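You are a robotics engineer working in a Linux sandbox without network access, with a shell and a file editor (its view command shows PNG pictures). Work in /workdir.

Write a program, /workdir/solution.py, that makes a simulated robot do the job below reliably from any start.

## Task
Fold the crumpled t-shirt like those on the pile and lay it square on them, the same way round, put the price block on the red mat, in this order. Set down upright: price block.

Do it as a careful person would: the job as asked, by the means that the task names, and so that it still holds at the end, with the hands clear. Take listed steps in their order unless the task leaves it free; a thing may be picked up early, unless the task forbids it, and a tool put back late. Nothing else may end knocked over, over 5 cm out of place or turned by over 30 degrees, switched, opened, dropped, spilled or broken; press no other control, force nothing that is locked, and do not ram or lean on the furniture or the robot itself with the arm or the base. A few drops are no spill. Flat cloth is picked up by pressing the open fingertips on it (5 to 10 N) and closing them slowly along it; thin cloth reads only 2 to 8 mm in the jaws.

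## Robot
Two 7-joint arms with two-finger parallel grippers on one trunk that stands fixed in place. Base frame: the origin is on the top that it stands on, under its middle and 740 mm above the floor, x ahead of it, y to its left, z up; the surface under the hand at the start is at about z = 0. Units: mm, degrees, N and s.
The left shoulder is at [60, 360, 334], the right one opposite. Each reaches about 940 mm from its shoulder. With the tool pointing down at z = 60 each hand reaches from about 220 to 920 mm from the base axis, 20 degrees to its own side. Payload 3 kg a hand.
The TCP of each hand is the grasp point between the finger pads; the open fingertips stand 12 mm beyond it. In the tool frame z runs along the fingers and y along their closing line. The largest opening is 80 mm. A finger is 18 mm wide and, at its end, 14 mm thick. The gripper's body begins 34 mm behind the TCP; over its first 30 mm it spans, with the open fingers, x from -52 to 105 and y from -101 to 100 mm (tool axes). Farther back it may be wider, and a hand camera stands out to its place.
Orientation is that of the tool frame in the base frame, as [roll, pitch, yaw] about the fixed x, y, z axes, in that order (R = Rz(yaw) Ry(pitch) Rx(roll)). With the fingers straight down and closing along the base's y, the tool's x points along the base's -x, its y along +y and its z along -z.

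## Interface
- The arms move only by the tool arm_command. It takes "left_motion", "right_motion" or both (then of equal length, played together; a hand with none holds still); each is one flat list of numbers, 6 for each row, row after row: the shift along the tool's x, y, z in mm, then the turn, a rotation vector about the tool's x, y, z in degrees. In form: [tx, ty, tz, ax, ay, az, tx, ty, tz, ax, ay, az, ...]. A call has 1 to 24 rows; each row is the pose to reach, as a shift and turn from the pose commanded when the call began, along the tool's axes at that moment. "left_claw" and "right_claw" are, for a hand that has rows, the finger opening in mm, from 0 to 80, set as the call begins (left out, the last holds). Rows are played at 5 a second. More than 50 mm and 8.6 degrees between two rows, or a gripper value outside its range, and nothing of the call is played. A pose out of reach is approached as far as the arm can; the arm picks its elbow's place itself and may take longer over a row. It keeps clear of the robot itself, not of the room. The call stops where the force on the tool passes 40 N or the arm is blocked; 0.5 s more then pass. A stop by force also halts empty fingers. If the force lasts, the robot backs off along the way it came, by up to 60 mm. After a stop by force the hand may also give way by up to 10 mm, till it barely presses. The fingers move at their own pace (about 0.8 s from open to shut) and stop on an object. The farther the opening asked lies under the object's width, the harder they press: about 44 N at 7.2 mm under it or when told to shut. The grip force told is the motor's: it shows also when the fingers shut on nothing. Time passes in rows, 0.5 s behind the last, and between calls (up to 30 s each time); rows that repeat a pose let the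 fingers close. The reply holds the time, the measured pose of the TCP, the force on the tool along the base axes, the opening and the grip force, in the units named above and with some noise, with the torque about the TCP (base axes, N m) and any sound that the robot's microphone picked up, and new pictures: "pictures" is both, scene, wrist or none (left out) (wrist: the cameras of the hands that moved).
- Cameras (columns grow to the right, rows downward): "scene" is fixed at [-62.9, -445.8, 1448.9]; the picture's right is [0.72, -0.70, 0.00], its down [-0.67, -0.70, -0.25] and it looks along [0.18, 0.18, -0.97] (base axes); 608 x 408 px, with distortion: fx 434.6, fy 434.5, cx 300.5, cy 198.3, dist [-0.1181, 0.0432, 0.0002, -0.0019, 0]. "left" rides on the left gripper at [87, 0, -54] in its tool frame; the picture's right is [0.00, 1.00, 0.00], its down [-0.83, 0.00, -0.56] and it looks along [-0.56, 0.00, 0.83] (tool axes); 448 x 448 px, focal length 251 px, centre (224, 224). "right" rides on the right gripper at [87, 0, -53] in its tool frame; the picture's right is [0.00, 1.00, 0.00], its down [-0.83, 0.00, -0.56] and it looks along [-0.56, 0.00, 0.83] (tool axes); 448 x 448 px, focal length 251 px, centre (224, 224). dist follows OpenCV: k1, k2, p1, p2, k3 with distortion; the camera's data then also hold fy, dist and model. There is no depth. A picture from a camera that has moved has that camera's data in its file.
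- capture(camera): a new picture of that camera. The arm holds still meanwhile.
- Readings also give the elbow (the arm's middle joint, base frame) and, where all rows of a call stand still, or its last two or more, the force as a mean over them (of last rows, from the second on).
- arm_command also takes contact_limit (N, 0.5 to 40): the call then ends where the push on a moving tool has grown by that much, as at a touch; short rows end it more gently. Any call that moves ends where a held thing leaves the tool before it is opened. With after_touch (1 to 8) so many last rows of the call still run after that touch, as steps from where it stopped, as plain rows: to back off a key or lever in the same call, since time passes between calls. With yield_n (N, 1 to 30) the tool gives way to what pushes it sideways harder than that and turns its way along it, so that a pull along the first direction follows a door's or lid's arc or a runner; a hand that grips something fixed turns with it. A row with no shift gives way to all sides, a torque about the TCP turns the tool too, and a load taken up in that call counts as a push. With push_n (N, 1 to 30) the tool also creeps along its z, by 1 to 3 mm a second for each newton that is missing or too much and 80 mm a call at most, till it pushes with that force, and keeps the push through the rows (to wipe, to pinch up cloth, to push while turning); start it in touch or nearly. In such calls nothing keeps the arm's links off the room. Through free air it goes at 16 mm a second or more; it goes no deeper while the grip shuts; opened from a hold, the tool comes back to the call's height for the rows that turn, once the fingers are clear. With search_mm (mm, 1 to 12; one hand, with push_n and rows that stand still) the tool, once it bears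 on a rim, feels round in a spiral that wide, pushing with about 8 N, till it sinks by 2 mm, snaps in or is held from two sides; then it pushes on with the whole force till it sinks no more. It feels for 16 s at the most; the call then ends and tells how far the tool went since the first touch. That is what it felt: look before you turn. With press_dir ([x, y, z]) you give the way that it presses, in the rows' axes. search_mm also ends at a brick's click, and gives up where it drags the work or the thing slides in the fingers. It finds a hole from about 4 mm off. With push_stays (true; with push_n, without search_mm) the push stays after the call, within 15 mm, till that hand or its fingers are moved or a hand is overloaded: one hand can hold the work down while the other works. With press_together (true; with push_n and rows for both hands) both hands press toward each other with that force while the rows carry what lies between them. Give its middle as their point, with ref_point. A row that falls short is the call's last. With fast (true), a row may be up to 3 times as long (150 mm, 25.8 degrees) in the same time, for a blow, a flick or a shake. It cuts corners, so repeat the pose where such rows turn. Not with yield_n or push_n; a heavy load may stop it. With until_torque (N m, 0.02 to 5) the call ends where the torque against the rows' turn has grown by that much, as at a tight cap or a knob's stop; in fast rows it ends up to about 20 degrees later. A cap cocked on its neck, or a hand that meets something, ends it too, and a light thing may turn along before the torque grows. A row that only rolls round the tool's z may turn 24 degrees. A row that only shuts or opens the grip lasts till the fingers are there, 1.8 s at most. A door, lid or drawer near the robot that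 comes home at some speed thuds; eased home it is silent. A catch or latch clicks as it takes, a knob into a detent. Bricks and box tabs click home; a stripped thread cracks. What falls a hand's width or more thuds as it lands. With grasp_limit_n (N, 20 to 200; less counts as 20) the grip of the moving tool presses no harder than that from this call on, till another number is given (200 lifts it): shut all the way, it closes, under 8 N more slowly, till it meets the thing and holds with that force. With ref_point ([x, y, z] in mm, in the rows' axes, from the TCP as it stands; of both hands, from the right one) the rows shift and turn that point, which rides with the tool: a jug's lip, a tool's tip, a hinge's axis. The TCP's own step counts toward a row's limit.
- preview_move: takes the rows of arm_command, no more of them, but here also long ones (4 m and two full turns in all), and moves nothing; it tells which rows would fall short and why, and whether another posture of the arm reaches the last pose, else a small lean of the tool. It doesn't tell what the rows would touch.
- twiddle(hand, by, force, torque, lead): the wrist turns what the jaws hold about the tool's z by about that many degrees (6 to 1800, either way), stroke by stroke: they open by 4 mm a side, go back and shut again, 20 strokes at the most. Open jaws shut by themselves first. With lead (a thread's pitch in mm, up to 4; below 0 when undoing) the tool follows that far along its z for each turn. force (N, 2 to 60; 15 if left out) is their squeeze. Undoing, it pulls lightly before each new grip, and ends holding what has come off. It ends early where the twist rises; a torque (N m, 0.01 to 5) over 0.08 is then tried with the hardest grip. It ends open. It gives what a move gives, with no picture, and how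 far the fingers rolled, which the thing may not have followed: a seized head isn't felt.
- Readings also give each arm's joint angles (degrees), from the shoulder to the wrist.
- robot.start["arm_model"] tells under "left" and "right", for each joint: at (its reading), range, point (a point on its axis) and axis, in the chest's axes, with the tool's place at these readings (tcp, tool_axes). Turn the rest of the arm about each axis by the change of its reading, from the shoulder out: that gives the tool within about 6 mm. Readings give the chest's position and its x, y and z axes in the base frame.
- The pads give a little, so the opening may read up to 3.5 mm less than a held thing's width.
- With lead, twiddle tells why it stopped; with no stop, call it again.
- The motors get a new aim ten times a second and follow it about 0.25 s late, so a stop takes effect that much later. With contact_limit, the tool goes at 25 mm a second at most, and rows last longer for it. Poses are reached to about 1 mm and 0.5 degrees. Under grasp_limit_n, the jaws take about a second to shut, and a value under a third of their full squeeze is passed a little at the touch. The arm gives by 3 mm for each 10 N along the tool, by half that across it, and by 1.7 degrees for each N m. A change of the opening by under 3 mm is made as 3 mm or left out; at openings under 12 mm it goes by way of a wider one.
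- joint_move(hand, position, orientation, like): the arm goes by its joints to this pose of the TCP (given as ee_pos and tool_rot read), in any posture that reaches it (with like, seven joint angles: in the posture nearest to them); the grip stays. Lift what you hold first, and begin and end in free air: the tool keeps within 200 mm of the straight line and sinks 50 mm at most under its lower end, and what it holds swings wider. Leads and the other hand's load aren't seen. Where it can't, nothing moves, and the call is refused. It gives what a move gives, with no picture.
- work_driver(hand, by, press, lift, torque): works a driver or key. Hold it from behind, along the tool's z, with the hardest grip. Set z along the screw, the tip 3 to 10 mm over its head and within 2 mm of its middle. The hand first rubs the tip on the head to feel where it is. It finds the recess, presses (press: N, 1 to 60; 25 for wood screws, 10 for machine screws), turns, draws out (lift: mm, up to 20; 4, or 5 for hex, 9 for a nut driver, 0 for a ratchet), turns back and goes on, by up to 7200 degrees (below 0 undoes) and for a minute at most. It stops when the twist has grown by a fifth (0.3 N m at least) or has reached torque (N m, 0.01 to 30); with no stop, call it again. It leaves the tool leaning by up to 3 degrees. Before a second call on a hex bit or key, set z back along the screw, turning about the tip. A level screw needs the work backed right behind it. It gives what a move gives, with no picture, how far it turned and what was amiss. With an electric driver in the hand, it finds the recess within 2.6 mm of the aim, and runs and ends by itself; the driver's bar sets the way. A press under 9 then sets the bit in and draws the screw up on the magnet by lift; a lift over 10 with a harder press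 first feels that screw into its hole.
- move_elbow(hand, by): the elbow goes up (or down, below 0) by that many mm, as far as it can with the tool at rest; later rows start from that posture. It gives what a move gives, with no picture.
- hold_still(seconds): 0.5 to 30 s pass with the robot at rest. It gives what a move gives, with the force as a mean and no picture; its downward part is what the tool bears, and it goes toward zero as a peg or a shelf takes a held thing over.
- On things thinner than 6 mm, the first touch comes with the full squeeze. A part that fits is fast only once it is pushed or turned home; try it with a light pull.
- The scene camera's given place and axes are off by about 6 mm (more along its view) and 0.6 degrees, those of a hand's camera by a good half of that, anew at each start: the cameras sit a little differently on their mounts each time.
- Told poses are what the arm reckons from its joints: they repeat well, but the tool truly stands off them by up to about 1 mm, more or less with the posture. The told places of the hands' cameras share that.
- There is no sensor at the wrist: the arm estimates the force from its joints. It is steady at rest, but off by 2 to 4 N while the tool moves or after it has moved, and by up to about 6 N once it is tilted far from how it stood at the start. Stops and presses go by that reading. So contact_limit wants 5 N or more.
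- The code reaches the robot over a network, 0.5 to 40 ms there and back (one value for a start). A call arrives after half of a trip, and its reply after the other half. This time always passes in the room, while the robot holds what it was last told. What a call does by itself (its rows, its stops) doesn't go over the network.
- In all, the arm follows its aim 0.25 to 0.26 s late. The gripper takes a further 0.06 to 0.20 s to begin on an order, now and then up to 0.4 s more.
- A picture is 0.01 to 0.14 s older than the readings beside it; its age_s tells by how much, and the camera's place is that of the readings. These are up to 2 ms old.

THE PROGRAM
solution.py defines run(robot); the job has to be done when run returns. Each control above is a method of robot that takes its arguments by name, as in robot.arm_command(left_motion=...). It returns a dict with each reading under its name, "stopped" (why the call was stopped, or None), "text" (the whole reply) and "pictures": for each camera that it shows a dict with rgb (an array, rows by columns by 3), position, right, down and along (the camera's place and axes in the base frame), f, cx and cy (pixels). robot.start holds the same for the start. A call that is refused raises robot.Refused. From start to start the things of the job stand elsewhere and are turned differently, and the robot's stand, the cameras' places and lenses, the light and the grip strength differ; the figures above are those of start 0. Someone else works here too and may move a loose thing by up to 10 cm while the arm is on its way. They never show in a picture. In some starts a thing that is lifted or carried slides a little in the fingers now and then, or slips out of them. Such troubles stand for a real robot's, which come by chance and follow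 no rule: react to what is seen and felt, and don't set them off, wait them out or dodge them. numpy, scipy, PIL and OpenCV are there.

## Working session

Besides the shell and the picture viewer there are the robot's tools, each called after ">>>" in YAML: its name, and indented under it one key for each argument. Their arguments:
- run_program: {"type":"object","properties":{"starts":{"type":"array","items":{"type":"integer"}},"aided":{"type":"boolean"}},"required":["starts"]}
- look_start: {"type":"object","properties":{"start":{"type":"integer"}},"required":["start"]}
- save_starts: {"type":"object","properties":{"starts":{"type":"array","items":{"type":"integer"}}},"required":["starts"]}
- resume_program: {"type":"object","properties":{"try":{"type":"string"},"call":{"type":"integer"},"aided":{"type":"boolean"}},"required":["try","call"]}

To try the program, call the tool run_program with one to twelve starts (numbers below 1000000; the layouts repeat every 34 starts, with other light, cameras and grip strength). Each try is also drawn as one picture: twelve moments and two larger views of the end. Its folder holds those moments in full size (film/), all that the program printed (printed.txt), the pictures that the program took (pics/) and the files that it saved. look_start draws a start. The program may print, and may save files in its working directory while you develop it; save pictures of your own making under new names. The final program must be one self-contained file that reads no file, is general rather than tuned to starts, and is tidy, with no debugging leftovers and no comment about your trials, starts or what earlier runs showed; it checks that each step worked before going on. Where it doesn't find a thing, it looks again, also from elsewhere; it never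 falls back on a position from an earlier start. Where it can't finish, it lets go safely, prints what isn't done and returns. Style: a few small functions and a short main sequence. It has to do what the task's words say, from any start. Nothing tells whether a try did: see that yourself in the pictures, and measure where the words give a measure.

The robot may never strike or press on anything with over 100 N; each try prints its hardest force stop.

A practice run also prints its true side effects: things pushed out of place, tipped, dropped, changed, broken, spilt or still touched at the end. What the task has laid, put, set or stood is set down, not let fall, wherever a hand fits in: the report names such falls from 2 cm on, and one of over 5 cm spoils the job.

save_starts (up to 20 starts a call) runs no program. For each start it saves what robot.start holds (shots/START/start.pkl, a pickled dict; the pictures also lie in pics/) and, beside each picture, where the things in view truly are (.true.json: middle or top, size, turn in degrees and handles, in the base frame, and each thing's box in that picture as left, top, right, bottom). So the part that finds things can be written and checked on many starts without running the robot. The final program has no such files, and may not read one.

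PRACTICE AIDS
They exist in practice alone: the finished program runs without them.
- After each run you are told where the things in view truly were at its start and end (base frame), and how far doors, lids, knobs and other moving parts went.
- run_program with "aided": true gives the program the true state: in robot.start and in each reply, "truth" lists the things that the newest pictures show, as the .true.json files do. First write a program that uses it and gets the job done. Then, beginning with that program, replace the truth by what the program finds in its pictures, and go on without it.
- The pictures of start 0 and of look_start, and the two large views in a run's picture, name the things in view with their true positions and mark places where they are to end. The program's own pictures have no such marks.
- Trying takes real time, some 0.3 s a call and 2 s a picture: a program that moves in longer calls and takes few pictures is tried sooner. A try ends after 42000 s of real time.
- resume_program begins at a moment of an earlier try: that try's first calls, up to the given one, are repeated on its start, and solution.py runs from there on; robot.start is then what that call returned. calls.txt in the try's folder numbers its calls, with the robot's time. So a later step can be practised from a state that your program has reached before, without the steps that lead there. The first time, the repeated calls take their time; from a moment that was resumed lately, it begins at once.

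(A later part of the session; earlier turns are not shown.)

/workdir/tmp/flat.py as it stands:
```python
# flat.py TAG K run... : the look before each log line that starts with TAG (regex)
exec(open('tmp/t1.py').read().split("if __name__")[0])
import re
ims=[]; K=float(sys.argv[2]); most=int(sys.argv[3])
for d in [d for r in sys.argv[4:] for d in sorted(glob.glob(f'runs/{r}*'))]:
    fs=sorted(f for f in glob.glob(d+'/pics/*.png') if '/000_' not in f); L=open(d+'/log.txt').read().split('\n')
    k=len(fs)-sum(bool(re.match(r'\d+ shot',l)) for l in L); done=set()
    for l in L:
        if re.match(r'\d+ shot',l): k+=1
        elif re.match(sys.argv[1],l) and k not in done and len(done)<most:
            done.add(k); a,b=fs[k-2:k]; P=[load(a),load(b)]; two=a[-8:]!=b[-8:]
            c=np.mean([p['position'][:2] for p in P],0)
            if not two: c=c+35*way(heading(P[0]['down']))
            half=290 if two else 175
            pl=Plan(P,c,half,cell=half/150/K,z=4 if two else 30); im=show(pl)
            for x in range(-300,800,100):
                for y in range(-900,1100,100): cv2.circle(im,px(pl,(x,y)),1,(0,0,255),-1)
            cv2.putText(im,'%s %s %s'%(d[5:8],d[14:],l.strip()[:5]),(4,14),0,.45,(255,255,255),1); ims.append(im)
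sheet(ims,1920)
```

```bash
cd /workdir; sed -n 1,420p dev/c_steps.py
```

```text
# ---------------------------------------------------------------- looking round

def nearer(place):
    return 'left' if place[1] > 0 else 'right'


def look(arms, centre, apart=150, z=400):
    """A picture from each hand of the table round `centre`."""
    arms.travel(leaned({h: np.r_[centre + [0, apart * SIDE[h]], z, -90 * SIDE[h], 0, 8 * SIDE[h]] for h in HANDS}))
    return arms.shots()


def overhead(arms, centre, z=290, sides=(-40, 40)):
    """Pictures from side by side, straight above `centre`, by the nearer hand."""
    hand = nearer(centre)
    out = heading(way(heading(centre - SHOULDER[hand])) + way(heading(centre - POLE)))
    pictures = []
    for side in sides:
        xy = Frame(centre, out).at(34, side)
        arms.travel(leaned({hand: np.r_[xy, z, wrist_turn(hand, xy, out), -16 * way(out)]}))
        pictures += arms.shots([hand])
    return pictures


def survey(arms, attempt=0):
    """A coarse plan of all the table. Each further attempt sees it from other places."""
    ahead = (0, 70, -70)[attempt % 3]
    arms.travel({hand: rest(hand) + [ahead, 0, 0, 0, 0, 0] for hand in HANDS})
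    return Plan(arms.shots() + look(arms, np.array([330 + ahead, 0]), 230, 450), (300, 0), (400, 920), cell=4, z=20)


class Folded(Frame):
    """A folded shirt: a frame at its middle that faces its collar, its length, width and the height of its top."""

    def __init__(self, plan, mask, top):
        frame, *size = box(plan.xy[mask])
        marks = plan.xy[mask & plan.printed()]
        if len(marks) * plan.cell ** 2 < 500:
            raise Failed('no print shows on the folded shirt')
        quarter = round(wrap(heading(frame.origin - marks.mean(axis=0)) - frame.angle) / 90)
        super().__init__(frame.origin, wrap(frame.angle + 90 * quarter))
        self.length, self.width = self.size = np.roll(size, quarter)
        self.top, self.plan, self.points, self.rim = top, plan, plan.xy[mask], self.origin + RIM * self.size @ self.axes

    def gap(self, points):
        """How far the points are from the shirt; below zero within it."""
        beyond = abs(self.of(points)) - self.size / 2
        return norm(np.maximum(beyond, 0), axis=-1) + np.minimum(beyond.max(axis=-1), 0)


def measure_folded(arms, centre, beside=None):
    """Measure the folded shirt near `centre`, from right above it. `beside` is a pile that is no part of it."""
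    def found(plan):
        return plan.nearest(plan.cloth() & (beside.gap(plan.xy) > 10 if beside else True), centre, 15000)

    for _ in range(3):
        pictures = overhead(arms, centre, 330)
        plan = Plan(pictures, centre, 230, z=40)
        top = np.median(plan.heights(110)[found(plan)])
        plan = Plan(pictures, centre, 230, z=top - 8)
        shirt = Folded(plan, found(plan), top)
        if norm(shirt.origin - centre) < 45:
            break
        centre = shirt.origin
    log('folded', show(shirt))
    return shirt


class Site:
    """The pile, the middle of the heap, the table's front edge, the floor to open the shirt out on and the bench to fold it at."""

    def __init__(self, arms):
        for attempt in range(3):
            plan = survey(arms, attempt)
            blobs = plan.blobs(plan.cloth(), 15000)
            if len(blobs) > 1:
                break
        else:
            raise Failed('the pile and the shirt are not both in sight')
        blobs.sort(key=lambda blob: -(blob & plan.printed()).sum() * (blob.sum() / np.prod(box(plan.xy[blob])[1:])) ** 4)
        self.front = front_edge(plan.pictures[2:])
        self.heap = plan.xy[max(blobs[1:], key=np.sum)].mean(axis=0)
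        self.pile = measure_folded(arms, plan.xy[blobs[0]].mean(axis=0))
        self.blocks = [plan.xy[blob].mean(axis=0) for blob in self.sighted(plan, WOOD, BLOCK)[:1]]
        self.floor, self.bench = choose_places(self.pile, self.front)
        self.draped = False     # whether the flat shirt lies partly over the pile
        self.shirt = None       # the shirt's middle, once it is folded
        log('site', self.front, self.heap.round(), show(self.bench), np.round(self.blocks).tolist(), {h: m.round(1).tolist() for h, m in arms.mounts.items()})

    def clash(self, frames, size, clear_of_pile=False):
        """How far cloth of this size, at these frames, would run into something or off the table."""
        rims = np.array([frame.origin + RIM * size @ frame.axes for frame in frames])
        gaps = [norm(rims - centre, axis=2) - radius for centre, radius in FEET + [(place, 40) for place in self.blocks]]
        gaps += [self.pile.gap(rims) - 10] * clear_of_pile
        over_edge = max(rims[..., 0].max() - min(self.front + 20, AHEAD - 15), self.front - TABLE[0] - rims[..., 0].min(),
                        abs(rims[..., 1]).max() - TABLE[1])
        return max(0, 12 - np.min(gaps)) + max(0, over_edge)

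    def sighted(self, plan, colour, size):
        """The patches on the table that may be a thing of this colour and size, those nearest to the pile first."""
        gap, area = self.pile.gap(plan.xy), size[0] * size[1]
        blobs = plan.blobs(plan.colour(*colour) & (gap > 12) & (plan.xy[..., 0] < self.front + 10), area / 4)
        return sorted((blob for blob in blobs if blob.sum() * plan.cell ** 2 < 4 * area), key=lambda blob: gap[blob].mean())


def outline(arms, site):
    """The points of the table that the shirt covers."""
    middle = site.bench.at(200)
    plan = Plan(look(arms, middle), middle, 380)
    on_bench = (abs(site.bench.of(plan.xy) - [FLAT[0] / 2, 0]) < FLAT / 2).all(axis=2)
    return plan.xy[plan.nearest(plan.cloth() & ((site.pile.gap(plan.xy) > 25) | on_bench & site.draped), middle, 15000)]


# ---------------------------------------------------------------- handling cloth

def point(xy, z, closing, tilt=0):
    return np.r_[xy, z, closing, tilt]


def pressing(pose, width):
    """The pose at the height where the fingertips, `width` apart, press on cloth that lies on the table."""
    corners = rotation(pose).apply(list(product((-9, 9), (-width / 2, width / 2), [TIP])))
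    return np.r_[pose[:2], 1.8 - corners[:, 2].min(), pose[3:]]


def pinch(arms, station, width, inward=np.zeros(2), thick=0):
    """Press the open fingertips on the cloth and close them toward `inward`. While less than `thick` is caught, bite deeper."""
    for more in (0, 7, 14):
        low = {hand: pressing(pose, width + more) + np.r_[inward * more / 2, 0, 0, 0, 0] for hand, pose in station.items()}
        arms.move([raised(low, by) for by in (50, 38, 27, 16, 6, 4, 3, 2, 1, 0)], 30, claw=width + more)
        excess = {hand: np.clip(arms.reading[hand + '_contact_force'][2] - 4, -4, 8) for hand in low}
        arms.play([{hand: pose + [0, 0, excess[hand] / 4, 0, 0, 0] for hand, pose in arms.poses(low).items()}])
        low = arms.poses(low)
        for eased_by in (0, 3, 6):
            shut = {hand: pose + np.r_[inward * (width + more) / 2, eased_by, 0, 0, 0] for hand, pose in low.items()}
            if arms.play(divided([arms.poses(low), shut], 12) + [shut] * 2, claw=0):
                break
        if more == 14 or min(map(arms.opening, low)) >= thick:
            break
        arms.play([raised(shut, 4)] * 3 + [raised(shut, 25)], claw=30)
    check_hold(arms, low)


def check_hold(arms, hands):
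    if not all(map(arms.holds, hands)):
        raise Failed('it is not in the jaws')


def release(arms, hands, slack, wipe=()):
    """Loosen the jaws by `slack`, draw them along the stations `wipe` so that the cloth slides out, and take them away."""
    way_out = [arms.poses(hands), *wipe]
    clear = raised(way_out[-1], 25)
    arms.play(way_out[:1] * 3 + divided(way_out + [clear], 15), claw=[slack + 2 * arms.opening(hand) for hand in way_out[0]])
    arms.play([clear] * 2 + divided([clear, over(clear, 80)], 35), claw=80)


def lead(arms, pile, tracks, width, step, slack, wipe=0, thick=0, steady=1):
    """Pinch the cloth at the tracks' first points, take it along them and let go before their last `wipe` points."""
    stations = arms.start_on(ways_along(tracks, pile, steady=steady))
    held = len(stations) - wipe
    pinch(arms, stations[0], width, way(tracks[0][0][3]), thick)
    log('leans', [round(p[4:] @ way(tracks[0][0][3] - 90)) for station in stations for p in station.values()] if steady > 1 else '')
    arms.move(stations[1:held], step)
    check_hold(arms, stations[0])
    release(arms, stations[0], slack, stations[held:])


def press_along(arms, ways):
    """Press the open fingertips on the cloth and slide it along the table."""
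    stations = arms.start_on(ways)
    arms.move([raised(stations[0], by) for by in (40, 28, 17, 8, 0)], 30, claw=80)
    arms.play(stations[:1] * 9, push_n=10)
    low = arms.poses(stations[0])
    arms.move([{h: np.r_[pose[:2], low[h][2], pose[3:]] for h, pose in station.items()} for station in stations[1:]], 25, push_n=10)
    arms.move([raised(arms.poses(low), 30), over(arms.poses(low), 80)], 30)


def turn_over(start, end, inward, heights):
    """A track that takes an edge from `start` over to `end`, by way of six heights."""
    return [point(start + (end - start) * part, z, inward) for part, z in zip((0.07, 0.25, 0.5, 0.75, 0.93, 1), heights)]


def until(done, step, arms, site, points, *more):
    """Do a step on the shirt, look at it, and do the step again while its outline is not as it should be."""
    for _ in range(4):
        try:
            step(arms, site, points, *more)
        except Failed as failure:
            log('FAILED', step.__name__, failure)
            arms.let_go()
        points = outline(arms, site)
        if done(site, points, *more):
            return points
        log('NOT DONE', step.__name__)
    raise Failed('the step "%s" does not come out right' % step.__name__.replace('_', ' '))


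# ---------------------------------------------------------------- spreading the shirt

def choose_places(pile, front):
    """The floor to open the shirt out on, and the bench to fold it at: a frame that stands at the hem's middle and faces the collar."""
    side = np.sign(pile.origin[1])
    if abs(pile.origin[1]) < 350:
        return Frame((400, side * ((side * pile.rim[:, 1]).min() - 190)), 0), Frame((90, -25 * side), 0)
    if front < 610:
        return Frame((min(345, front - 90), 0), 0), Frame((np.clip(front - 402, 58, 90), 0), 0)
    return Frame((345, 0), 180), Frame((min(front - 85, 595), -108), 180)


def heap_lobes(arms, place):
    """The points that the heap covers and the tips of what sticks out of it, the large and flat ones first."""
    for _ in range(3):
        plan = Plan(overhead(arms, place), place, 230, z=10)
        heap = plan.nearest(plan.cloth(), place, 12000)
        place, last = plan.xy[heap].mean(axis=0), place
        if norm(place - last) < 45:
            break
    heights = plan.heights()
    lobes = sorted(plan.lobes(heap), key=lambda lobe: -lobe[0].sum() / (max(np.median(heights[lobe[0]]), 15) + 10))
    log('lobes', place.round(), [(tip.round().tolist(), int(part.sum() * 4), float(np.median(heights[part]))) for part, tip in lobes])
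    return plan.xy[heap], lobes


def bring_heap(arms, site):
    """Slide the heap to the floor, its collar to the back of that frame. Returns the ways from its middle to the left and right cuff."""
    points, lobes = heap_lobes(arms, site.heap)
    if len(lobes) < 3:
        raise Failed('the collar and the cuffs do not all show')
    heap = points.mean(axis=0)
    collar, *cuffs = [tip for _, tip in sorted(lobes[:3], key=lambda lobe: -lobe[0].sum())]
    now = Frame(np.mean(cuffs, axis=0), heading(cuffs[0] - cuffs[1]) - 90)
    now = Frame(now.origin, now.angle + 180 * (now.of(collar)[0] > 0))
    goal = Frame(site.floor.origin, now.angle + wrap(site.floor.angle - now.angle))
    track = [point(heap, 30, now.angle), point(heap, 36, now.angle), point(goal.at(*now.of(heap)), 36, goal.angle)]
    stations = arms.start_on(ways_along([track], site.pile))
    arms.move([raised(stations[0], by) for by in (40, 25, 12, 0)], 30, claw=80)
    arms.jaws(stations[0], 0)
    check_hold(arms, stations[0])
    arms.move(stations[1:])
    release(arms, stations[0], 80)
    site.heap = goal.at(*now.of(heap))
    return [goal.at(0, side * norm(cuffs[0] - cuffs[1]) / 2) - site.heap for side in (1, -1)]


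def outermost(points, direction):
    """A place on the cloth near its farthest reach in this direction."""
    return points[np.argsort(-points @ direction)[:70]].mean(axis=0)


def open_out(arms, site, points, cuffs):
    """Hang the shirt by its cuffs, pull it wide and lay it down hem first."""
    floor = site.floor
    if np.ptp(floor.of(points)[:, 1]) < 330:
        points, lobes = heap_lobes(arms, points.mean(axis=0))
        middle = points.mean(axis=0)
        left, right = (min([tip for _, tip in lobes if norm(tip - middle - cuff) < 60] or [outermost(points, cuff)],
                           key=lambda tip: norm(tip - middle - cuff)) for cuff in cuffs)
        log('cuffs', (left - middle - cuffs[0]).round(), (right - middle - cuffs[1]).round())
    else:
        left, right = (outermost(points, side * floor.axes[1]) for side in (1, -1))
    if norm(left - right) < 140:
        raise Failed('the cuffs do not both show')
    angle = floor.angle + wrap(heading(left - right) - 90 - floor.angle)
    hang = [(-80, 420, 200), (-125, 330, 235), (-110, 305, 235), (-70, 265, 235), (-5, 187, 235), (60, 110, 225), (65, 60, 190)]
    tracks = [[point(cuff + 4 * side * way(angle + 90), z, angle) for z in (20, 150)]
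              + [point(np.minimum(floor.at(s, side * t), (site.front - 60, np.inf)), z, floor.angle) for s, z, t in hang]
              for cuff, side in ((left, 1), (right, -1))]
    stations = arms.start_on(ways_along(tracks, site.pile))

    def wider(station, by):
        return {hand: pose + [0, by * SIDE[hand], 0, 0, 0, 0] for hand, pose in station.items()}

    pinch(arms, stations[0], 60)
    arms.move(stations[1:4])
    arms.play([wider(stations[3], by) for by in range(3, 19, 3)], contact_limit=5)
    check_hold(arms, HANDS)
    gained = arms.pose('left')[1] - stations[3]['left'][1]
    arms.move([wider(station, gained - 6) for station in stations[3:]])
    release(arms, HANDS, 54)


def hem_of(site, points, depth):
    """A frame in the middle of the hem of the shirt on the bench, even where that hangs over the table's edge; the width and squareness."""
    hem, width, fill = hem_frame(points, site.bench.angle, depth)
    hidden = max(FLAT[0] - hem.of(points)[:, 0].max(), 0) * (hem.origin[0] > site.front - 10)
    return Frame(hem.at(-hidden), hem.angle), width, fill


def hem_shows(site, points, *_):
    hem, width, fill = hem_frame(points, site.bench.angle, 80)
    log('hem', show(hem), round(width), round(fill, 3))
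    return width > 1.5 * site.pile.width and fill > 0.85


def overlap(site, hem):
    """How far, across it, the flat shirt with its hem at this frame reaches over the pile."""
    return FLAT[1] / 2 - abs(hem.of(site.pile.rim)[:, 1]).min()


def lay_flat(arms, site, points):
    """Hang the shirt by its hem and lay it down collar first, its hem at the bench's origin."""
    bench, (hem, width, _) = site.bench, hem_frame(points, site.bench.angle, 80)
    lay = [(460, 430), (435, 402), (330, 330), (210, 210), (150, 150), (90, 90), (45, 48), (25, 27)]
    tracks = []
    for t in (width / 2 - 18, 18 - width / 2):
        grip = edge(hem.of(points), 1, t, -1) + 27
        if site.pile.gap(hem.at(grip, t)) < 15:
            raise Failed('the hem lies on the pile')
        step_up = np.interp(site.pile.gap(bench.at(60, t)), (30, 70), (site.pile.top + 9, 0))
        tracks.append([point(hem.at(grip + s, t), z, hem.angle) for s, z in ((-20, 20), (10, 120), (60, 250), (160, 460))]
                      + [point(np.minimum(bench.at(s, t), (AHEAD - 100, np.inf)), z + step_up * (s < 250), bench.angle) for s, z in lay])
    stations = arms.start_on(ways_along(tracks, site.pile))
    pinch(arms, stations[0], 40, way(hem.angle))
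    arms.move(stations[1:5])
    arms.move(stations[4:])
    check_hold(arms, HANDS)
    release(arms, HANDS, 30)
    site.draped = overlap(site, bench) > 0


def lies_flat(site, points):
    hem, width, fill = hem_frame(points, site.bench.angle, 170)
    log('flat', show(hem), round(width), round(fill, 3), hem.of(points)[:, 0].max().round())
    laid_out = hem.of(points)[:, 0].max() > (310 if points[:, 0].max() > site.front else 0.93 * FLAT[0])
    return width > 1.6 * site.pile.width and fill > (0.91 if site.draped else 0.95) and laid_out


def spread_shirt(arms, site):
    """Get from the heap to the shirt lying flat, face down, on the bench. Returns its outline."""
    cuffs = retried(arms, bring_heap, site)
    points = until(hem_shows, open_out, arms, site, np.array([site.heap]), cuffs)
    return until(lies_flat, lay_flat, arms, site, points)


# ---------------------------------------------------------------- folding

def flap_grips(site, points, hem, side, line):
    """Where the hem and the sleeve on one side still reach out beyond the line t = `line`, as (s, t) of the edge."""
    st = hem.of(points[points[:, 0] < site.front])
    sleeve = max(range(260, max(int(st[:, 0].max()) - 30, 262), 6), key=lambda s: side * edge(st, 0, s, side, 14) - 0.6 * abs(s - 325))
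    bottom = min(range(42, 100, 4), key=lambda s: max(0, 104 - hem.at(s)[0]) + max(0, hem.at(s, line + 75 * side)[0] + 30 - site.front)
                 + max(0, 205 - min(norm(hem.at(s, line + 70 * side) - foot) for foot in SHOULDER.values())))
    return [(s, edge(st, 0, s, side)) for s in (bottom, sleeve) if side * (edge(st, 0, s, side) - line) > 32]


def fold_side(arms, site, points, hem, side, line):
    """Fold one side of the shirt in, about the line t = `line` of the hem's frame."""
    inward, tracks = hem.angle - 90 * side, []
    for s, t in flap_grips(site, points, hem, side, line):
        grip = t - 24 * side
        flap = abs(grip - line)
        laid = flap - 12 if s < FLAT[0] / 2 else min(flap - 38, 0.67 * flap)
        start, end = hem.at(s, grip), hem.at(s, line - side * np.clip(laid, 12, 105))
        log('  grip', s, round(grip), round(line), round(laid))
        heights = np.linspace(20, 28, 6) + min(flap, 130) * np.array([0.38, 0.65, 0.75, 0.65, 0.38, 0])
        tracks.append([point(hem.at(s, grip + 18 * side), 21, inward)] + turn_over(start, end, inward, heights))
    lead(arms, site.pile, tracks, 36, 30, slack=24)


def side_is_in(*args):
    return not flap_grips(*args)


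def draw_aside(arms, site, hem, side):
    """Slide the shirt by the side that is folded in. That draws the other sleeve out straight, and the shirt off the pile."""
    goal = Frame(hem.at(15 * site.draped, side * np.clip(overlap(site, hem) + 35, 120, 165)), hem.angle)
    frames = route(hem, goal, count=4)
    spots = np.percentile([s for s in range(60, 375, 5) if 195 < goal.at(s)[0] < min(site.front - 35, AHEAD - 125)], [0, 100])
    log('aside', show(goal), spots)
    closings = [0] if site.draped else [0, 90]
    press_along(arms, [way for closing in closings for way in ways_along(
        [[point(f.at(s, (25 if closing else 50) * side), 22, f.angle + closing) for f in frames] for s in spots], site.pile, len(frames))])
    site.bench, site.draped = goal, False


def folding_place(site, strip):
    """The nearest place for the strip where all of it is on the table and there is room for the hands at both its ends."""
    def cost(place):
        grips = place.origin + [[[-175, 75], [-175, -75]], [[180, 75], [180, -75]]] @ place.axes
        stretch = min((norm(grips[:, ::order] - list(SHOULDER.values()), axis=2) - [[850], [765]]).max() for order in (1, -1))
        return (cramp(grips.reshape(4, 2), 215) + 3 * (site.clash([place], STRIP, True) + max(stretch, 0))
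                + 3 * max(135 - site.pile.gap(grips[1]).min(), 0) + 0.3 * abs(place.angle - strip.angle)
                + 0.1 * norm(place.origin - strip.origin) + 0.02 * norm(place.at(200) - site.pile.origin))

    places = [Frame(strip.origin + shift, strip.angle + turn)
              for shift in product(range(-90, 61, 15), range(-100, 101, 25)) for turn in range(-90, 91, 6)]
    best = min(places, key=cost)
    log('place', show(strip), round(cost(strip)), show(best), round(cost(best)))
    return best


def line_up(arms, site, points):
    """Slide the strip, by both hands, to where it can be folded in half. Returns its outline."""
    hem = hem_of(site, points, 220)[0]
    strip = Frame(hem.at(STRIP[0] / 2), hem.angle)
    place = folding_place(site, strip)
    frames = route(strip, place, (strip.origin + place.origin) / 2 + [30, 0])
    spots = np.percentile([s for s in range(-150, 130, 5) if 190 < strip.at(s)[0] < site.front - 30], [0, 100])
    if np.ptp(spots) < 165:
        raise Failed('the table is too narrow for both hands to turn the shirt')
    press_along(arms, [way for closing in (0, 90) for way in ways_along(
        [[point(f.at(s), 24, f.angle + closing) for f in frames] for s in spots], site.pile, len(frames))])
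    site.bench = Frame(place.at(-STRIP[0] / 2), place.angle)
    return outline(arms, site)


def fold_half(arms, site, points):
    """Fold the collar end over, so that the shoulders come to lie on the hem. A hem too near the robot is first drawn away from it."""
    hem, width, fill = hem_frame(points, site.bench.angle, 300)
    draw = max(0, 215 - hem.origin[0]) * (abs(wrap(hem.angle)) < 25)
    st, inward, tracks = hem.of(points), hem.angle + 180, []
    left, right = (edge(st, 0, st[:, 0].max() - 56, side) for side in (1, -1))
    for half in max((left - right) / 2 - 15, 72) * np.array([1, -1]):
        t = (left + right) / 2 + half
        top = edge(st, 1, t, 1)
        flap = max(38, hem.at(top, t)[0] + 26 - site.front)
        grip, start, end = hem.at(top - flap, t), hem.at(top - flap + draw, t), hem.at(flap - 18 + draw, 1.04 * half)
        log('strip', show(hem), round(width), round(fill, 3), st[:, 0].max().round(), round(top), round(flap), round(t), 'w', round(left - right))
```

```bash
cd /workdir; sed -n 420,700p dev/c_steps.py; cat dev/main.py dev/h_log.py dev/mk.sh
```

```text
        log('strip', show(hem), round(width), round(fill, 3), st[:, 0].max().round(), round(top), round(flap), round(t), 'w', round(left - right))
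        lifted = [point(grip, 24, inward)] + [point(xy, 40, inward) for xy in (grip, start) if draw]
        tracks.append([point(grip - 25 * way(inward), 21, inward, 3), *lifted, *turn_over(start, end, inward, (92, 135, 133, 103, 68, 34)),
                       point(end + (flap - 6) * way(inward), 42, inward, 22)])
    lead(arms, site.pile, tracks, 50, 35, slack=12, wipe=1)


def is_halved(site, points):
    return box(points)[1] < 1.3 * site.pile.length


def fold_shirt(arms, site, points):
    """Fold both sides of the flat shirt in and then fold it in half. Returns its middle."""
    hem, width, _ = hem_of(site, points, 170)
    beside_pile, half = site.draped, site.pile.width / 2 - 7
    side = -np.sign(hem.of(site.pile.origin)[1]) if beside_pile else -1
    points = until(side_is_in, fold_side, arms, site, points, hem, side, side * half)
    draw_aside(arms, site, hem, side)
    points = outline(arms, site)
    hem, width, _ = hem_of(site, points, 170)
    points = until(side_is_in, fold_side, arms, site, points, hem, -side, side * (width / 2 - 7 - 2 * half))
    if site.front < 450:
        points = line_up(arms, site, points)
    return until(is_halved, fold_half, arms, site, points).mean(axis=0)


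# ---------------------------------------------------------------- stacking

def sliding(site, packet, stage):
    """How much the folded shirt runs into on its clearest way along the table to `stage`, and its frames on that way."""
    options = []
    for aside in product((0, -130, 130), repeat=2):
        frames = route(packet, stage, (packet.origin + stage.origin) / 2 + aside)
        options.append((site.clash(frames[1:], packet.size, True) + 0.01 * norm(aside), frames))
    return min(options, key=lambda option: option[0])


def staging(site, packet, far_side=False):
    """Where to lay the folded shirt, turned like the pile, for one straight pull onto it; and how ill that goes.

    The pull is best by a corner of the fold, and fair by a side. The open collar end must not lead.
    """
    pile, size, options = site.pile, packet.size, []
    for pull in np.arange(-177.5, 180, 5):
        stage = Frame(pile.at(*-way(pull) * ((size / abs(way(pull))).min() + 105)), pile.angle)
        faults = site.clash(route(stage, pile)[:-1], size) + (0 if far_side else sliding(site, packet, stage)[0])
        cost = 3 * faults + np.interp(pull, (-180, -152, -120, -90, -70, 0, 70, 90, 110, 139, 180), (20, 0, 25, 25, 45, 300, 45, 25, 25, 0, 20))
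        options.append((cost + cramp([pile.at(*rim_grip(packet, pull, 10))], 185), stage, (pull, round(faults))))
    best = min(options, key=lambda option: option[0])
    log('stage', far_side, show(best[1]), round(best[0]), best[2])
    return best[:2]


def crossing(site, packet):
    """How to tow the folded shirt over the pile to its far side: the frames at both ends, the bend between them and the leading side."""
    pile, size, options = site.pile, packet.size, []
    for *ahead, before, beyond, pull in product(range(270, 380, 15), range(220, 420, 20), (-60, 0, 60, 120), (350, 420), (270, 320), (139, -152)):
        start, bend, end = np.c_[ahead, pile.origin[1] + np.sign(pile.origin[1]) * np.array([-before, -90, beyond])]
        start, end = Frame(start, heading(bend - start) - pull), Frame(end, heading(end - bend) - pull)
        turns = abs(wrap(start.angle - packet.angle)) + 2 * abs(wrap(end.angle - pile.angle)) + abs(wrap(end.angle - start.angle))
        faults = site.clash(route(start, end, bend, 14), size) + site.clash([start, end], size, True)
        options.append((3 * faults + 0.2 * turns, start, end, bend, pull))
    best = min(options, key=lambda option: option[0])
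    log('cross', round(best[0]), show(best[1]), show(best[2]), *best[3:])
    return best[1:]


def slide(arms, site, packet, stage):
    """Press the open fingertips on the leading part of the folded shirt and slide it along the table."""
    frames = sliding(site, packet, stage)[1]
    ahead = np.clip(packet.of(stage.origin) / 4, -45, 45)
    ways = [ways_along([[point(f.at(*ahead * share), max(packet.top + 4, 30), f.angle + closing) for f in frames]], site.pile, len(frames))
            for closing, share in ((0, (0.5, 1.2)), (90, (1, 0.5)))]
    press_along(arms, ways[0] + ways[1])


def tuck_in(arms, site, packet):
    """Push back a sleeve that peeps out at a side of the folded shirt. Returns the shirt as it then lies."""
    st = packet.of(packet.points)
    for side in (1, -1):
        reaches = {s: edge(st, 0, s, side, 4) for s in range(-60, 61, 6)}
        s, flank = max(reaches, key=lambda s: side * reaches[s]), np.median(list(reaches.values()))
        log('peep', side, s, round(side * (reaches[s] - flank)))
        if side * (reaches[s] - flank) > 8:
            track = [point(packet.at(s, t + side * by), 22, packet.angle) for t, by in ((reaches[s], 22), (flank, 3), (flank, 20))]
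            stations = arms.start_on(ways_along([track], site.pile, len(track)))
            low = [raised({hand: pressing(pose, 10) for hand, pose in station.items()}, 2) for station in stations]
            arms.move([raised(low[0], 40), raised(low[0], 15), *low, raised(low[-1], 60)], 15, claw=10)
            arms.jaws(low[0], 80)
            return measure_packet(arms, site)
    return packet


def measure_packet(arms, site):
    """Measure the folded shirt, which has to lie whole on the table."""
    packet = measure_folded(arms, site.shirt, site.pile)
    site.shirt = packet.origin
    if abs(packet.size - site.pile.size).max() > 60:
        raise Failed('the shirt has not kept its shape')
    return packet


def slide_to(arms, site, packet, stage):
    """Slide the folded shirt until it lies at `stage`, and return it as it then lies."""
    for _ in range(3):
        if abs(wrap(packet.angle - stage.angle)) < 7 and norm(packet.origin - stage.origin) < 25:
            break
        site.shirt = stage.origin
        slide(arms, site, packet, stage)
        packet = measure_packet(arms, site)
    return packet


def rim_grip(packet, pull, inside):
    """The place so far inside the folded shirt's rim by which a pull in this direction does not turn it."""
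    return HEAVY + way(pull) * ((packet.size / 2 - inside - HEAVY * np.sign(way(pull))) / abs(way(pull))).min()


def tow(arms, site, packet, goal, pull, bend=None):
    """Pinch the folded shirt's rim on the side `pull`, lift that and tow the shirt to `goal`, over the pile or onto it."""
    pile, by_side, out = site.pile, rim_grip(packet, pull, 32)[0] > -45, way(pull)
    grip = rim_grip(packet, pull, 44 if by_side else 32)
    width = min(norm(rim_grip(packet, pull, 0) - grip) + 18, 66)

    def at(frame, z, beyond=0, tilt=0):
        return point(frame.at(*grip + beyond * out), z, frame.angle + pull + 180, tilt)

    log('draw', round(wrap(pull)), grip.round(), round(width))
    track, top = [at(packet, 22, width / 2, 6), at(packet, 40), at(packet, pile.top + 70, 25)], pile.top
    _, *frames, goal = route(packet, goal, bend, round(norm(goal.origin - packet.origin) / 85) + 1)
    for frame in frames:
        if pile.gap(frame.at(*grip)) > 30 and norm(frame.origin - goal.origin) < norm(pile.origin - goal.origin):
            top = 0
        track.append(at(frame, top + 78))
    goal = Frame(goal.at(*out * (9 if by_side else 0)), goal.angle)
    track += [at(goal, top + 62, -29), at(goal, top + 52, -6), at(goal, top + 35, 8), at(goal, top + 37, 28)]
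    lead(arms, pile, [track], width, 30, slack=18, wipe=1, thick=5.5 if by_side else 3, steady=12)
    site.shirt = goal.origin


def landing(site, pull):
    """Where to aim on the pile: a little off an arm's foot that is near, and against the shirt's drift."""
    pile, size = site.pile, site.pile.size + 30
    shifts = [np.array(shift) for shift in product(range(-14, 15, 2), repeat=2)]
    shift = min(shifts, key=lambda shift: site.clash([Frame(pile.at(*shift), pile.angle)], size) + 0.5 * norm(shift))
    drift = 3 * way(pull + 90)
    log('landing', shift, drift.round())
    return Frame(pile.at(*shift + drift), pile.angle)


def stack(arms, site):
    """Line the folded shirt up beside the pile and tow it up onto it, from the far side if the near one has no room."""
    pile, packet = site.pile, measure_packet(arms, site)
    (cost, stage), (far_cost, far_stage) = (staging(site, packet, far_side) for far_side in (False, True))
    if cost > far_cost + 65 and abs(pile.origin[1]) > max(350, abs(packet.origin[1])):
        stage = far_stage
        start, end, bend, pull = crossing(site, packet)
        tow(arms, site, slide_to(arms, site, packet, start), end, pull, bend)
        packet = measure_packet(arms, site)
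    packet = tuck_in(arms, site, slide_to(arms, site, packet, stage))
    pull = wrap(heading(pile.origin - packet.origin) - pile.angle)
    tow(arms, site, packet, landing(site, pull), pull)


def lies_square(arms, site):
    """Whether the shirt, which is what stands higher than the pile did, lies square on it."""
    pile = site.pile
    whole = measure_folded(arms, pile.origin)
    if whole.top < pile.top + 10:
        raise Failed('the shirt is not on the pile')
    shirt = whole.plan.nearest(whole.plan.cloth() & (whole.plan.heights(110) > whole.top - 17), pile.origin, 15000)
    low, high = np.percentile(pile.of(whole.plan.xy[shirt]), [1, 99], axis=0)
    log('square', low.round(), high.round())
    return bool(abs(low + high).max() / 2 < 22 and (whole.size - pile.size).max() < 35)


# ---------------------------------------------------------------- the block

def find(arms, site, colour, size, place=None):
    """A frame along the thing of this colour and size, seen from right above. It is first looked for at `place`."""
    for attempt in range(4):
        places = [place]
        if place is None or attempt:
            plan = survey(arms, attempt)
            places = [plan.xy[blob].mean(axis=0) for blob in site.sighted(plan, colour, size)[:2]]
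        for place in places:
            for _ in range(3):
                plan = Plan(overhead(arms, place, 240, sides=[0]), place, 170, cell=1, z=size[2])
                found = [box(plan.xy[blob]) for blob in site.sighted(plan, colour, size)]
                log('  find', size, place.round(), [(show(f), round(a), round(b)) for f, a, b in found])
                if not found:
                    break
                frame, length, width = min(found, key=lambda one: norm(np.subtract(one[1:], size[:2])))
                if norm(frame.origin - place) < 25 and abs(np.subtract((length, width), size[:2])).max() < 14:
                    return frame
                place = frame.origin
    raise Failed('the %s is not in sight' % ('block' if size == BLOCK else 'mat'))


def body_gap(poses, pile):
    """How far the gripper's body stays from the pile with the folded shirt on it."""
    corners = np.array([(x, y, -34) for x in (-45, 0, 45) for y in (-101, -50, 0, 50, 101)] + [(105, y, -34) for y in (-25, 25)])
    places = poses[:, None, :3] + corners @ rotation(poses).as_matrix().transpose(0, 2, 1)
    return np.hypot(np.maximum(pile.gap(places[..., :2]), 0), np.maximum(places[..., 2] - pile.top - 25, 0)).min()


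def block_ways(site, block, mat):
    """Ways to take the block and set it on the mat, the easiest first. The hand leans alike all along, so it stays upright."""
    hand, options = nearer(mat.origin), []
    for quarter, lean, turn, shift in product(range(4), (0, 12, 22, 30, 38, 46), range(0, 360, 15), (-14, 0, 14)):
        take, put = (np.r_[xy, z, wrist_turn(hand, xy, yaw)] for xy, z, yaw in (
            (block.origin, 25, block.angle + 90 * quarter), (mat.at(shift), 25 + MAT[2], mat.angle + turn)))
        carry = np.vstack([take, np.linspace(take, put, 7) + [0, 0, 16, 0], put])
        poses = np.c_[carry, -lean * way(carry[:, 3]).T]
        cost = (3 * strain({hand: poses}) + 5 * max(0, 22 - body_gap(poses, site.pile)) + 0.015 * lean ** 2
                + 25 * (quarter % 2) + 0.4 * abs(shift) + 0.08 * abs(put[3] - take[3]) + 40 * abs(way(turn + 90 * quarter)[1]))
        options.append((cost, poses, (quarter, lean, turn, shift)))
    options.sort(key=lambda option: option[0])
    log('block ways', [(round(o[0]), o[2]) for o in options[:3]])
    return [(cost, [{hand: pose} for pose in (backed(poses[0], 80), *poses, backed(poses[-1], 60))]) for cost, poses, _ in options[:12:3]]


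def backed(pose, by):
    """The pose drawn back along the fingers."""
    return pose - np.r_[rotation(pose).apply([0, 0, by]), 0, 0, 0]


def move_block(arms, site):
    """Take the block, carry it just above the table, set it down on the mat and see that it stands there."""
    mat, block = find(arms, site, RED, MAT), find(arms, site, WOOD, BLOCK, *site.blocks)
    hover, take, *carry, put, away = arms.start_on(block_ways(site, block, mat))
    hand, = take
    arms.move([hover], claw=80)
    plan = Plan(arms.shots([hand]), block.origin, 70, cell=1, z=BLOCK[2] * 0.7)
    seen = plan.xy[plan.nearest(plan.colour(*WOOD), block.origin, 900)].mean(axis=0)
    log('hover', block.of(seen).round())
    if norm(seen - block.origin) > 16:
        raise Failed('the block has been moved')
    arms.move([take], 20, contact_limit=15)
    arms.jaws([hand], 0, grasp_limit_n=30)
    if arms.opening(hand) < BLOCK[1] - 8:
        raise Failed('the block is not in the jaws')
    arms.move(carry, 25)
    arms.play(divided([carry[-1], put], 4) + [put], contact_limit=20)
    arms.jaws([hand], 80)
    arms.move([away, over(put, 130)], 30)
    offset = mat.of(find(arms, site, WOOD, BLOCK, mat.origin).origin)
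    log('on mat', offset.round())
    if abs(offset[0]) > 26 or abs(offset[1]) > 18:
        raise Failed('the block does not stand on the mat')


def retried(arms, step, *args):
    """Do a step; where it fails, let go and begin it anew."""
    for last in (False, False, False, True):
        try:
            return step(arms, *args)
        except Failed as failure:
            log('FAILED', step.__name__, failure)
            if last:
                raise
            arms.let_go()


def run(robot):
    robot = Spy(robot)
    arms = Arms(robot)
    to_do = ['fold the shirt', 'lay it square on the pile', 'put the price block on the red mat']
    try:
        arms.draw_in()
        site = Site(arms)
        site.shirt = fold_shirt(arms, site, spread_shirt(arms, site))
        del to_do[0]
        site.pile = measure_folded(arms, site.pile.origin)
        retried(arms, stack, site)
        square = lies_square(arms, site)
        to_do = to_do[square:]
        retried(arms, move_block, site)
        print('Done.' if square else 'Not done: the shirt lies on the pile, but not quite square.')
    except (Failed, robot.Refused) as failure:
        print('Stopped, because %s. Not done: %s.' % (failure, '; '.join(to_do)))
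        arms.let_go()
    with suppress(Failed, robot.Refused):
        arms.travel({})


# ---------------------------------------------------------------- harness
import time, pickle, json
LOG = open('log.txt', 'w')
def log(*a): print(*a, file=LOG, flush=True)
MOUNTS = {h: [0, 0, 0] for h in HANDS}
class Spy:
    def __init__(s, robot):
        s.r = robot; s.start = robot.start; s.Refused = robot.Refused; s.t0 = time.time(); s.n = 0; s.truth = {}
        s.note(robot.start); globals()['VARIANT'] = [int(b) for b in format(int(robot.start['pictures']['left']['rgb'].sum()) % 4, '02b')] if robot.start.get('pictures') and 'left' in robot.start['pictures'] else [0, 0]
        if 'left_ee_pos' not in s.start: s.start = s.hold_still(seconds=0.5)
        if s.start['time_s'] > 1:
            s.start = dict(s.start, pictures={h: h for h in HANDS}); globals()['mount_error'] = lambda h: np.array(MOUNTS[h], float)
    def note(s, rep):
        for t in rep.get('truth') or []:
            k = t['name'] + (str(int(t['centre'][2] > 20)) if 'folded' in t['name'] else '') if 'centre' in t else t['name']
            tag = {'folded yellow t-shirt1': 'truepile', 'price block': 'trueblock'}.get(k)
            if tag and (k not in s.truth or norm(np.subtract(t['centre'], s.truth[k]['centre'])) > 2): log(tag, (*t['centre'][:2], wrap(t['yaw'] + 90)))
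            s.truth[k] = t
    def __getattr__(s, name):
        def call(**kw):
            try: rep = getattr(s.r, name)(**kw)
            except s.Refused as e: s.n += 1; log(s.n, name, 'REFUSED', kw.get('hand'), np.round(kw.get('position', 0)), np.round(kw.get('like', 0)), str(e)[:60]); raise
            s.n += 1; s.note(rep)
            if name == 'preview_move':
                if 'short' in rep['text']: log(s.n, 'preview', rep['text'][:200].replace('\n', ' | '))
            elif name == 'capture':
                t = [t for t in rep.get('truth') or [] if t['name'] == 'yellow t-shirt']
                log(s.n, 'shot', kw['camera'], [(np.array(k['own_corners']).astype(int).tolist(), k['neck'], k['lies_open'], k['top_z']) for k in t])
            else:
                rows = max([len(v) // 6 for k, v in kw.items() if 'motion' in k] + [0])
                log(s.n, name[:3], rows, ','.join(k for k in kw if 'motion' not in k and 'claw' not in k) if name != 'joint_move' else kw['hand'][0], 't=%.1f' % rep['time_s'], 'real=%.0f' % (time.time() - s.t0), (rep.get('stopped') or '').replace('stopped in', 'STOP').replace('the force on the tool', 'force')[:75],
                    *['%s(%d %d %d) F%d o%s j%d,%d,%d,%d' % (h[0], *np.round(rep[h + '_ee_pos']), round(rep[h + '_contact_force'][2]), rep[h + '_opening'], *rep[h + '_joint angles'][1:5]) for h in HANDS])
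                extra = [l for l in rep['text'].split('\n') if not l.startswith(('left_', 'right_', 'chest', 'time_s', 'stopped', 'left joints', 'right joints', 'stops so far'))]
                if extra and name != 'move_elbow': log('    ', str(extra)[:300])
            return rep
        return call
def true_sleeves(t):
    z = lambda p: complex(p[0], p[1])
    a, b = z(t['own_corners'][2]), z(t['own_corners'][3]); A, B = complex(137, -206), complex(145, -22)
    return [np.array([w.real, w.imag]) for w in (a + (w - A) * (b - a) / (B - A) for w in (complex(120, -8), complex(128, -212)))]
def show(f): return '%s %.1f' % (f.origin.round(), f.angle) + (' %.0fx%.0f top %.0f' % (f.length, f.width, f.top) if hasattr(f, 'top') else '')

def why(stations, pile):
    rows = divided([over(stations[0])] + stations + [over(stations[-1])], 30)
    best = None
    F = faults({h: np.array([r[h] for r in rows]) for h in rows[0]}, pile); i = norm(F, axis=1).argmax()
    B = 'h- h+ cam h0 h1 h2 el f1 f2 f3 wr'.split()
    N = [h[0] + ':' + n for h in rows[0] for n in ['j%d' % k for k in range(1, 8)] + [a + '.' + b for a in 'table ahead behind pole Lfoot Rfoot pile'.split() for b in B]] + ['arms.' + b for b in B]
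    return '' if norm(F[i]) < 25 else 'row %d/%d %s %s' % (i, len(rows), [(N[k], int(F[i, k])) for k in np.argsort(-F[i])[:3]], [np.round(p).astype(int).tolist() for p in rows[i].values()])
#!/bin/sh
# mk.sh runfile : builds solution.py for practice
cd /workdir; cat dev/a_geo.py dev/b_see.py dev/c_steps.py dev/h_log.py "$@" > solution.py; python3 -m py_compile solution.py
```

```bash
cd /workdir; ls -d tries/055* 2>/dev/null | head -20; ls | head -40; cat tmp/lg.sh; N=60 W=200 sh tmp/lg.sh 055 146
```

```text
__pycache__
dev
dev_023
dev_029
dev_031
dev_039
dev_043
dev_045
dev_046
dev_049
dev_050
dev_051
dev_052
dev_055
pics
runs
shots
solution.py
start0
tmp
#!/bin/sh
# lg.sh run start... : the short log, up to the second failure
r=$1; shift
for s in "$@"; do echo "== $s"; grep -E -v '^[0-9]+ (shot|joi [0-9] [lr] t=[0-9.]+ real=[0-9]+  l|arm [0-9]+ [a-z_,]* ?t=[0-9.]+ real=[0-9]+  l)|force changed|^front|  find|^hover|^  ways|^lobes' /workdir/runs/${r}_start$s/log.txt | sed -E 's/  */ /g;s/ real=[0-9]*//;s/\{.left.*//;s/ hand would fall short://;s/ hand out of reach, approached as far as the arm can:/ SHORT/g;s/ \(1 is at the shoulder\)//g;s/the arm would meet/meets/g;s/another posture.*//;s/it found no way there; nothing moved/noway/' | awk -v n=${N:-1} '{print} /^NOT DONE/{k++; if(k>=n) exit}' | cut -c1-${W:-170}; done
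== 146
trueblock (416.0, 347.0, 35.0)
truepile (250.0, 130.0, 169.0)
folded [249. 128.] 168.7 225x184 top 33
site 521.0 [ 286. -312.] [ 90. -25.] 0.0 [[415.0, 349.0]] 
cuffs [11. 9.] [-48. -23.]
hem [ 269. -167.] -2.5 316 0.956
flat [ 81. -24.] 1.0 318 0.96 418.0
 grip 74 -133 -85 36
 grip 326 -163 -85 40
leans 
aside [ 99. -184.] 1.0 [100. 370.]
 grip 42 116 37 67
 grip 326 180 37 96
101 preview left row 7 (row 7: meets the robot's body; short by 7.0 mm and 0.0 degrees; 
103 preview left row 7 (row 7: meets the robot's body; short by 7.0 mm and 0.0 degrees; 
106 preview left row 7 (row 7: meets the robot's body; short by 6.0 mm and 0.0 degrees; 
108 preview left row 7 (row 7: meets the robot's body; short by 5.0 mm and 0.0 degrees; 
leans 
strip [ 82. -194.] 3.0 188 0.964 435.0 420 38 77 w 188
strip [ 82. -194.] 3.0 188 0.964 435.0 415 38 -82 w 188
leans 
folded [249. 129.] 169.0 224x183 top 34
folded [ 279. -233.] 175.7 205x273 top 26
FAILED stack the shirt has not kept its shape
folded [ 279. -232.] 177.1 204x273 top 24
FAILED stack the shirt has not kept its shape
folded [ 279. -232.] 177.3 203x273 top 27
FAILED stack the shirt has not kept its shape
folded [ 280. -232.] 177.1 204x271 top 27
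FAILED stack the shirt has not kept its shape
```

```bash
cd /workdir; python3 tmp/flat.py '^flat|^  grip|^strip|^folded' 1.1 8 055_start146; grep -n -A30 '^ *grip 326 180' runs/055_start146/log.txt | cut -c1-210 | head -60
```

```text
113:  grip 326 180 37 96
114-  ways [(('l', (-90, 90)), 53, 13), (('l', (-90, -90)), 54, 13), (('l', (90, -90)), 62, 18)] 
115-98 joi 0 r t=200.5 real=1280  l(299 -31 400) F-1 o80.1 j-13,0,122,-3 r(330 -640 480) F2 o79.7 j-37,1,135,-10
116-99 joi 0 l t=202.8 real=1282  l(207 -58 121) F0 o80.1 j6,-7,149,-13 r(330 -640 480) F2 o79.7 j-37,1,135,-10
117-100 joi 0 r t=207.4 real=1285  l(207 -58 121) F1 o80.1 j6,-7,149,-13 r(403 64 121) F1 o79.7 j23,10,119,8
118-101 preview left hand would fall short: row 7 (row 7: the arm would meet the robot's body; short by 7.0 mm and 0.0 degrees; another posture of the arm reaches the last pose)
119-102 joi 0 r t=212.6 real=1289  l(207 -58 121) F1 o80.1 j6,-7,149,-13 r(404 64 121) F1 o79.7 j23,9,118,9
120-103 preview left hand would fall short: row 7 (row 7: the arm would meet the robot's body; short by 7.0 mm and 0.0 degrees; another posture of the arm reaches the last pose)
121-104 joi 0 r t=213.6 real=1290  l(207 -58 121) F1 o80.1 j6,-7,149,-13 r(403 63 120) F1 o79.7 j24,10,116,10
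122-105 joi 0 l t=218.4 real=1294  l(207 -58 121) F0 o80.1 j6,-3,148,-6 r(403 63 121) F1 o79.7 j24,10,116,10
123-106 preview left hand would fall short: row 7 (row 7: the arm would meet the robot's body; short by 6.0 mm and 0.0 degrees; another posture of the arm reaches the last pose)
124-107 joi 0 r t=223.4 real=1297  l(207 -58 121) F0 o80.1 j6,-3,148,-6 r(403 64 121) F1 o79.7 j24,9,116,10
125-108 preview left hand would fall short: row 7 (row 7: the arm would meet the robot's body; short by 5.0 mm and 0.0 degrees; another posture of the arm reaches the last pose)
126-109 joi 0 r t=226.1 real=1299  l(207 -58 121) F0 o80.1 j6,-3,148,-6 r(512 -160 223) F-2 o79.7 j7,1,124,0
127-110 joi 0 r t=227.7 real=1301  l(207 -58 121) F0 o80.1 j6,-3,148,-6 r(522 -366 312) F-2 o79.7 j-8,2,129,-9
128-111 joi 0 r t=230.4 real=1302  l(207 -58 121) F0 o80.1 j6,-3,148,-6 r(330 -639 480) F0 o79.7 j-37,0,135,-11
129-112 joi 0 l t=236.4 real=1306  l(404 64 121) F0 o80.1 j8,8,143,8 r(330 -639 480) F0 o79.7 j-37,0,135,-11
130-113 joi 0 r t=240.2 real=1309  l(404 64 121) F0 o80.1 j8,8,143,8 r(207 -57 121) F1 o79.7 j-7,2,164,11
131-115 arm 13  t=243.3 real=1326  l(404 64 15) F1 o36.4 j25,3,142,2 r(123 -17 15) F4 o35.5 j18,7,160,10
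132-116 arm 1  t=244.1 real=1336  l(404 64 15) F3 o36.4 j25,3,142,2 r(123 -17 15) F5 o35.5 j18,7,160,10
133-117 arm 4  t=245.4 real=1354  l(404 46 15) F3 o1.9 j26,3,140,2 r(124 -35 15) F5 o2.4 j18,8,163,10
134-leans 
135-118 arm 14  t=248.9 real=1404  l(420 -192 26) F0 o1.9 j48,8,91,5 r(134 -182 26) F0 o2.4 j9,14,171,15
136-119 arm 5  t=250.9 real=1434  l(419 -193 52) F1 o27.9 j45,8,92,4 r(134 -182 51) F-2 o29.2 j1,15,172,16
137-120 arm 5  t=252.5 real=1445  l(420 -193 131) F0 o79.9 j42,11,86,11 r(134 -182 132) F-1 o80.1 j-9,12,165,16
138-121 joi 0 l t=254.4 real=1446  l(499 102 230) F-1 o79.9 j10,1,119,4 r(134 -181 131) F-1 o80.1 j-9,12,165,16
139-122 joi 0 l t=255.6 real=1447  l(512 232 277) F0 o79.9 j-1,-4,126,-2 r(134 -182 131) F0 o80.1 j-9,12,165,16
140-123 joi 0 l t=257.6 real=1449  l(522 341 317) F-1 o79.9 j-6,2,126,-7 r(134 -182 131) F-2 o80.1 j-9,12,165,16
141-124 joi 0 l t=259.6 real=1450  l(330 639 480) F1 o79.9 j-37,0,135,-11 r(134 -182 131) F-2 o80.1 j-9,12,165,16
142-125 joi 0 r t=261.9 real=1452  l(330 639 480) F1 o79.9 j-37,0,135,-11 r(298 -330 400) F-1 o80.1 j-54,8,152,-9
143-126 joi 0 l t=266.2 real=1455  l(299 -30 400) F2 o79.9 j-13,2,122,-3 r(298 -330 400) F-1 o80.1 j-54,8,152,-9
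```

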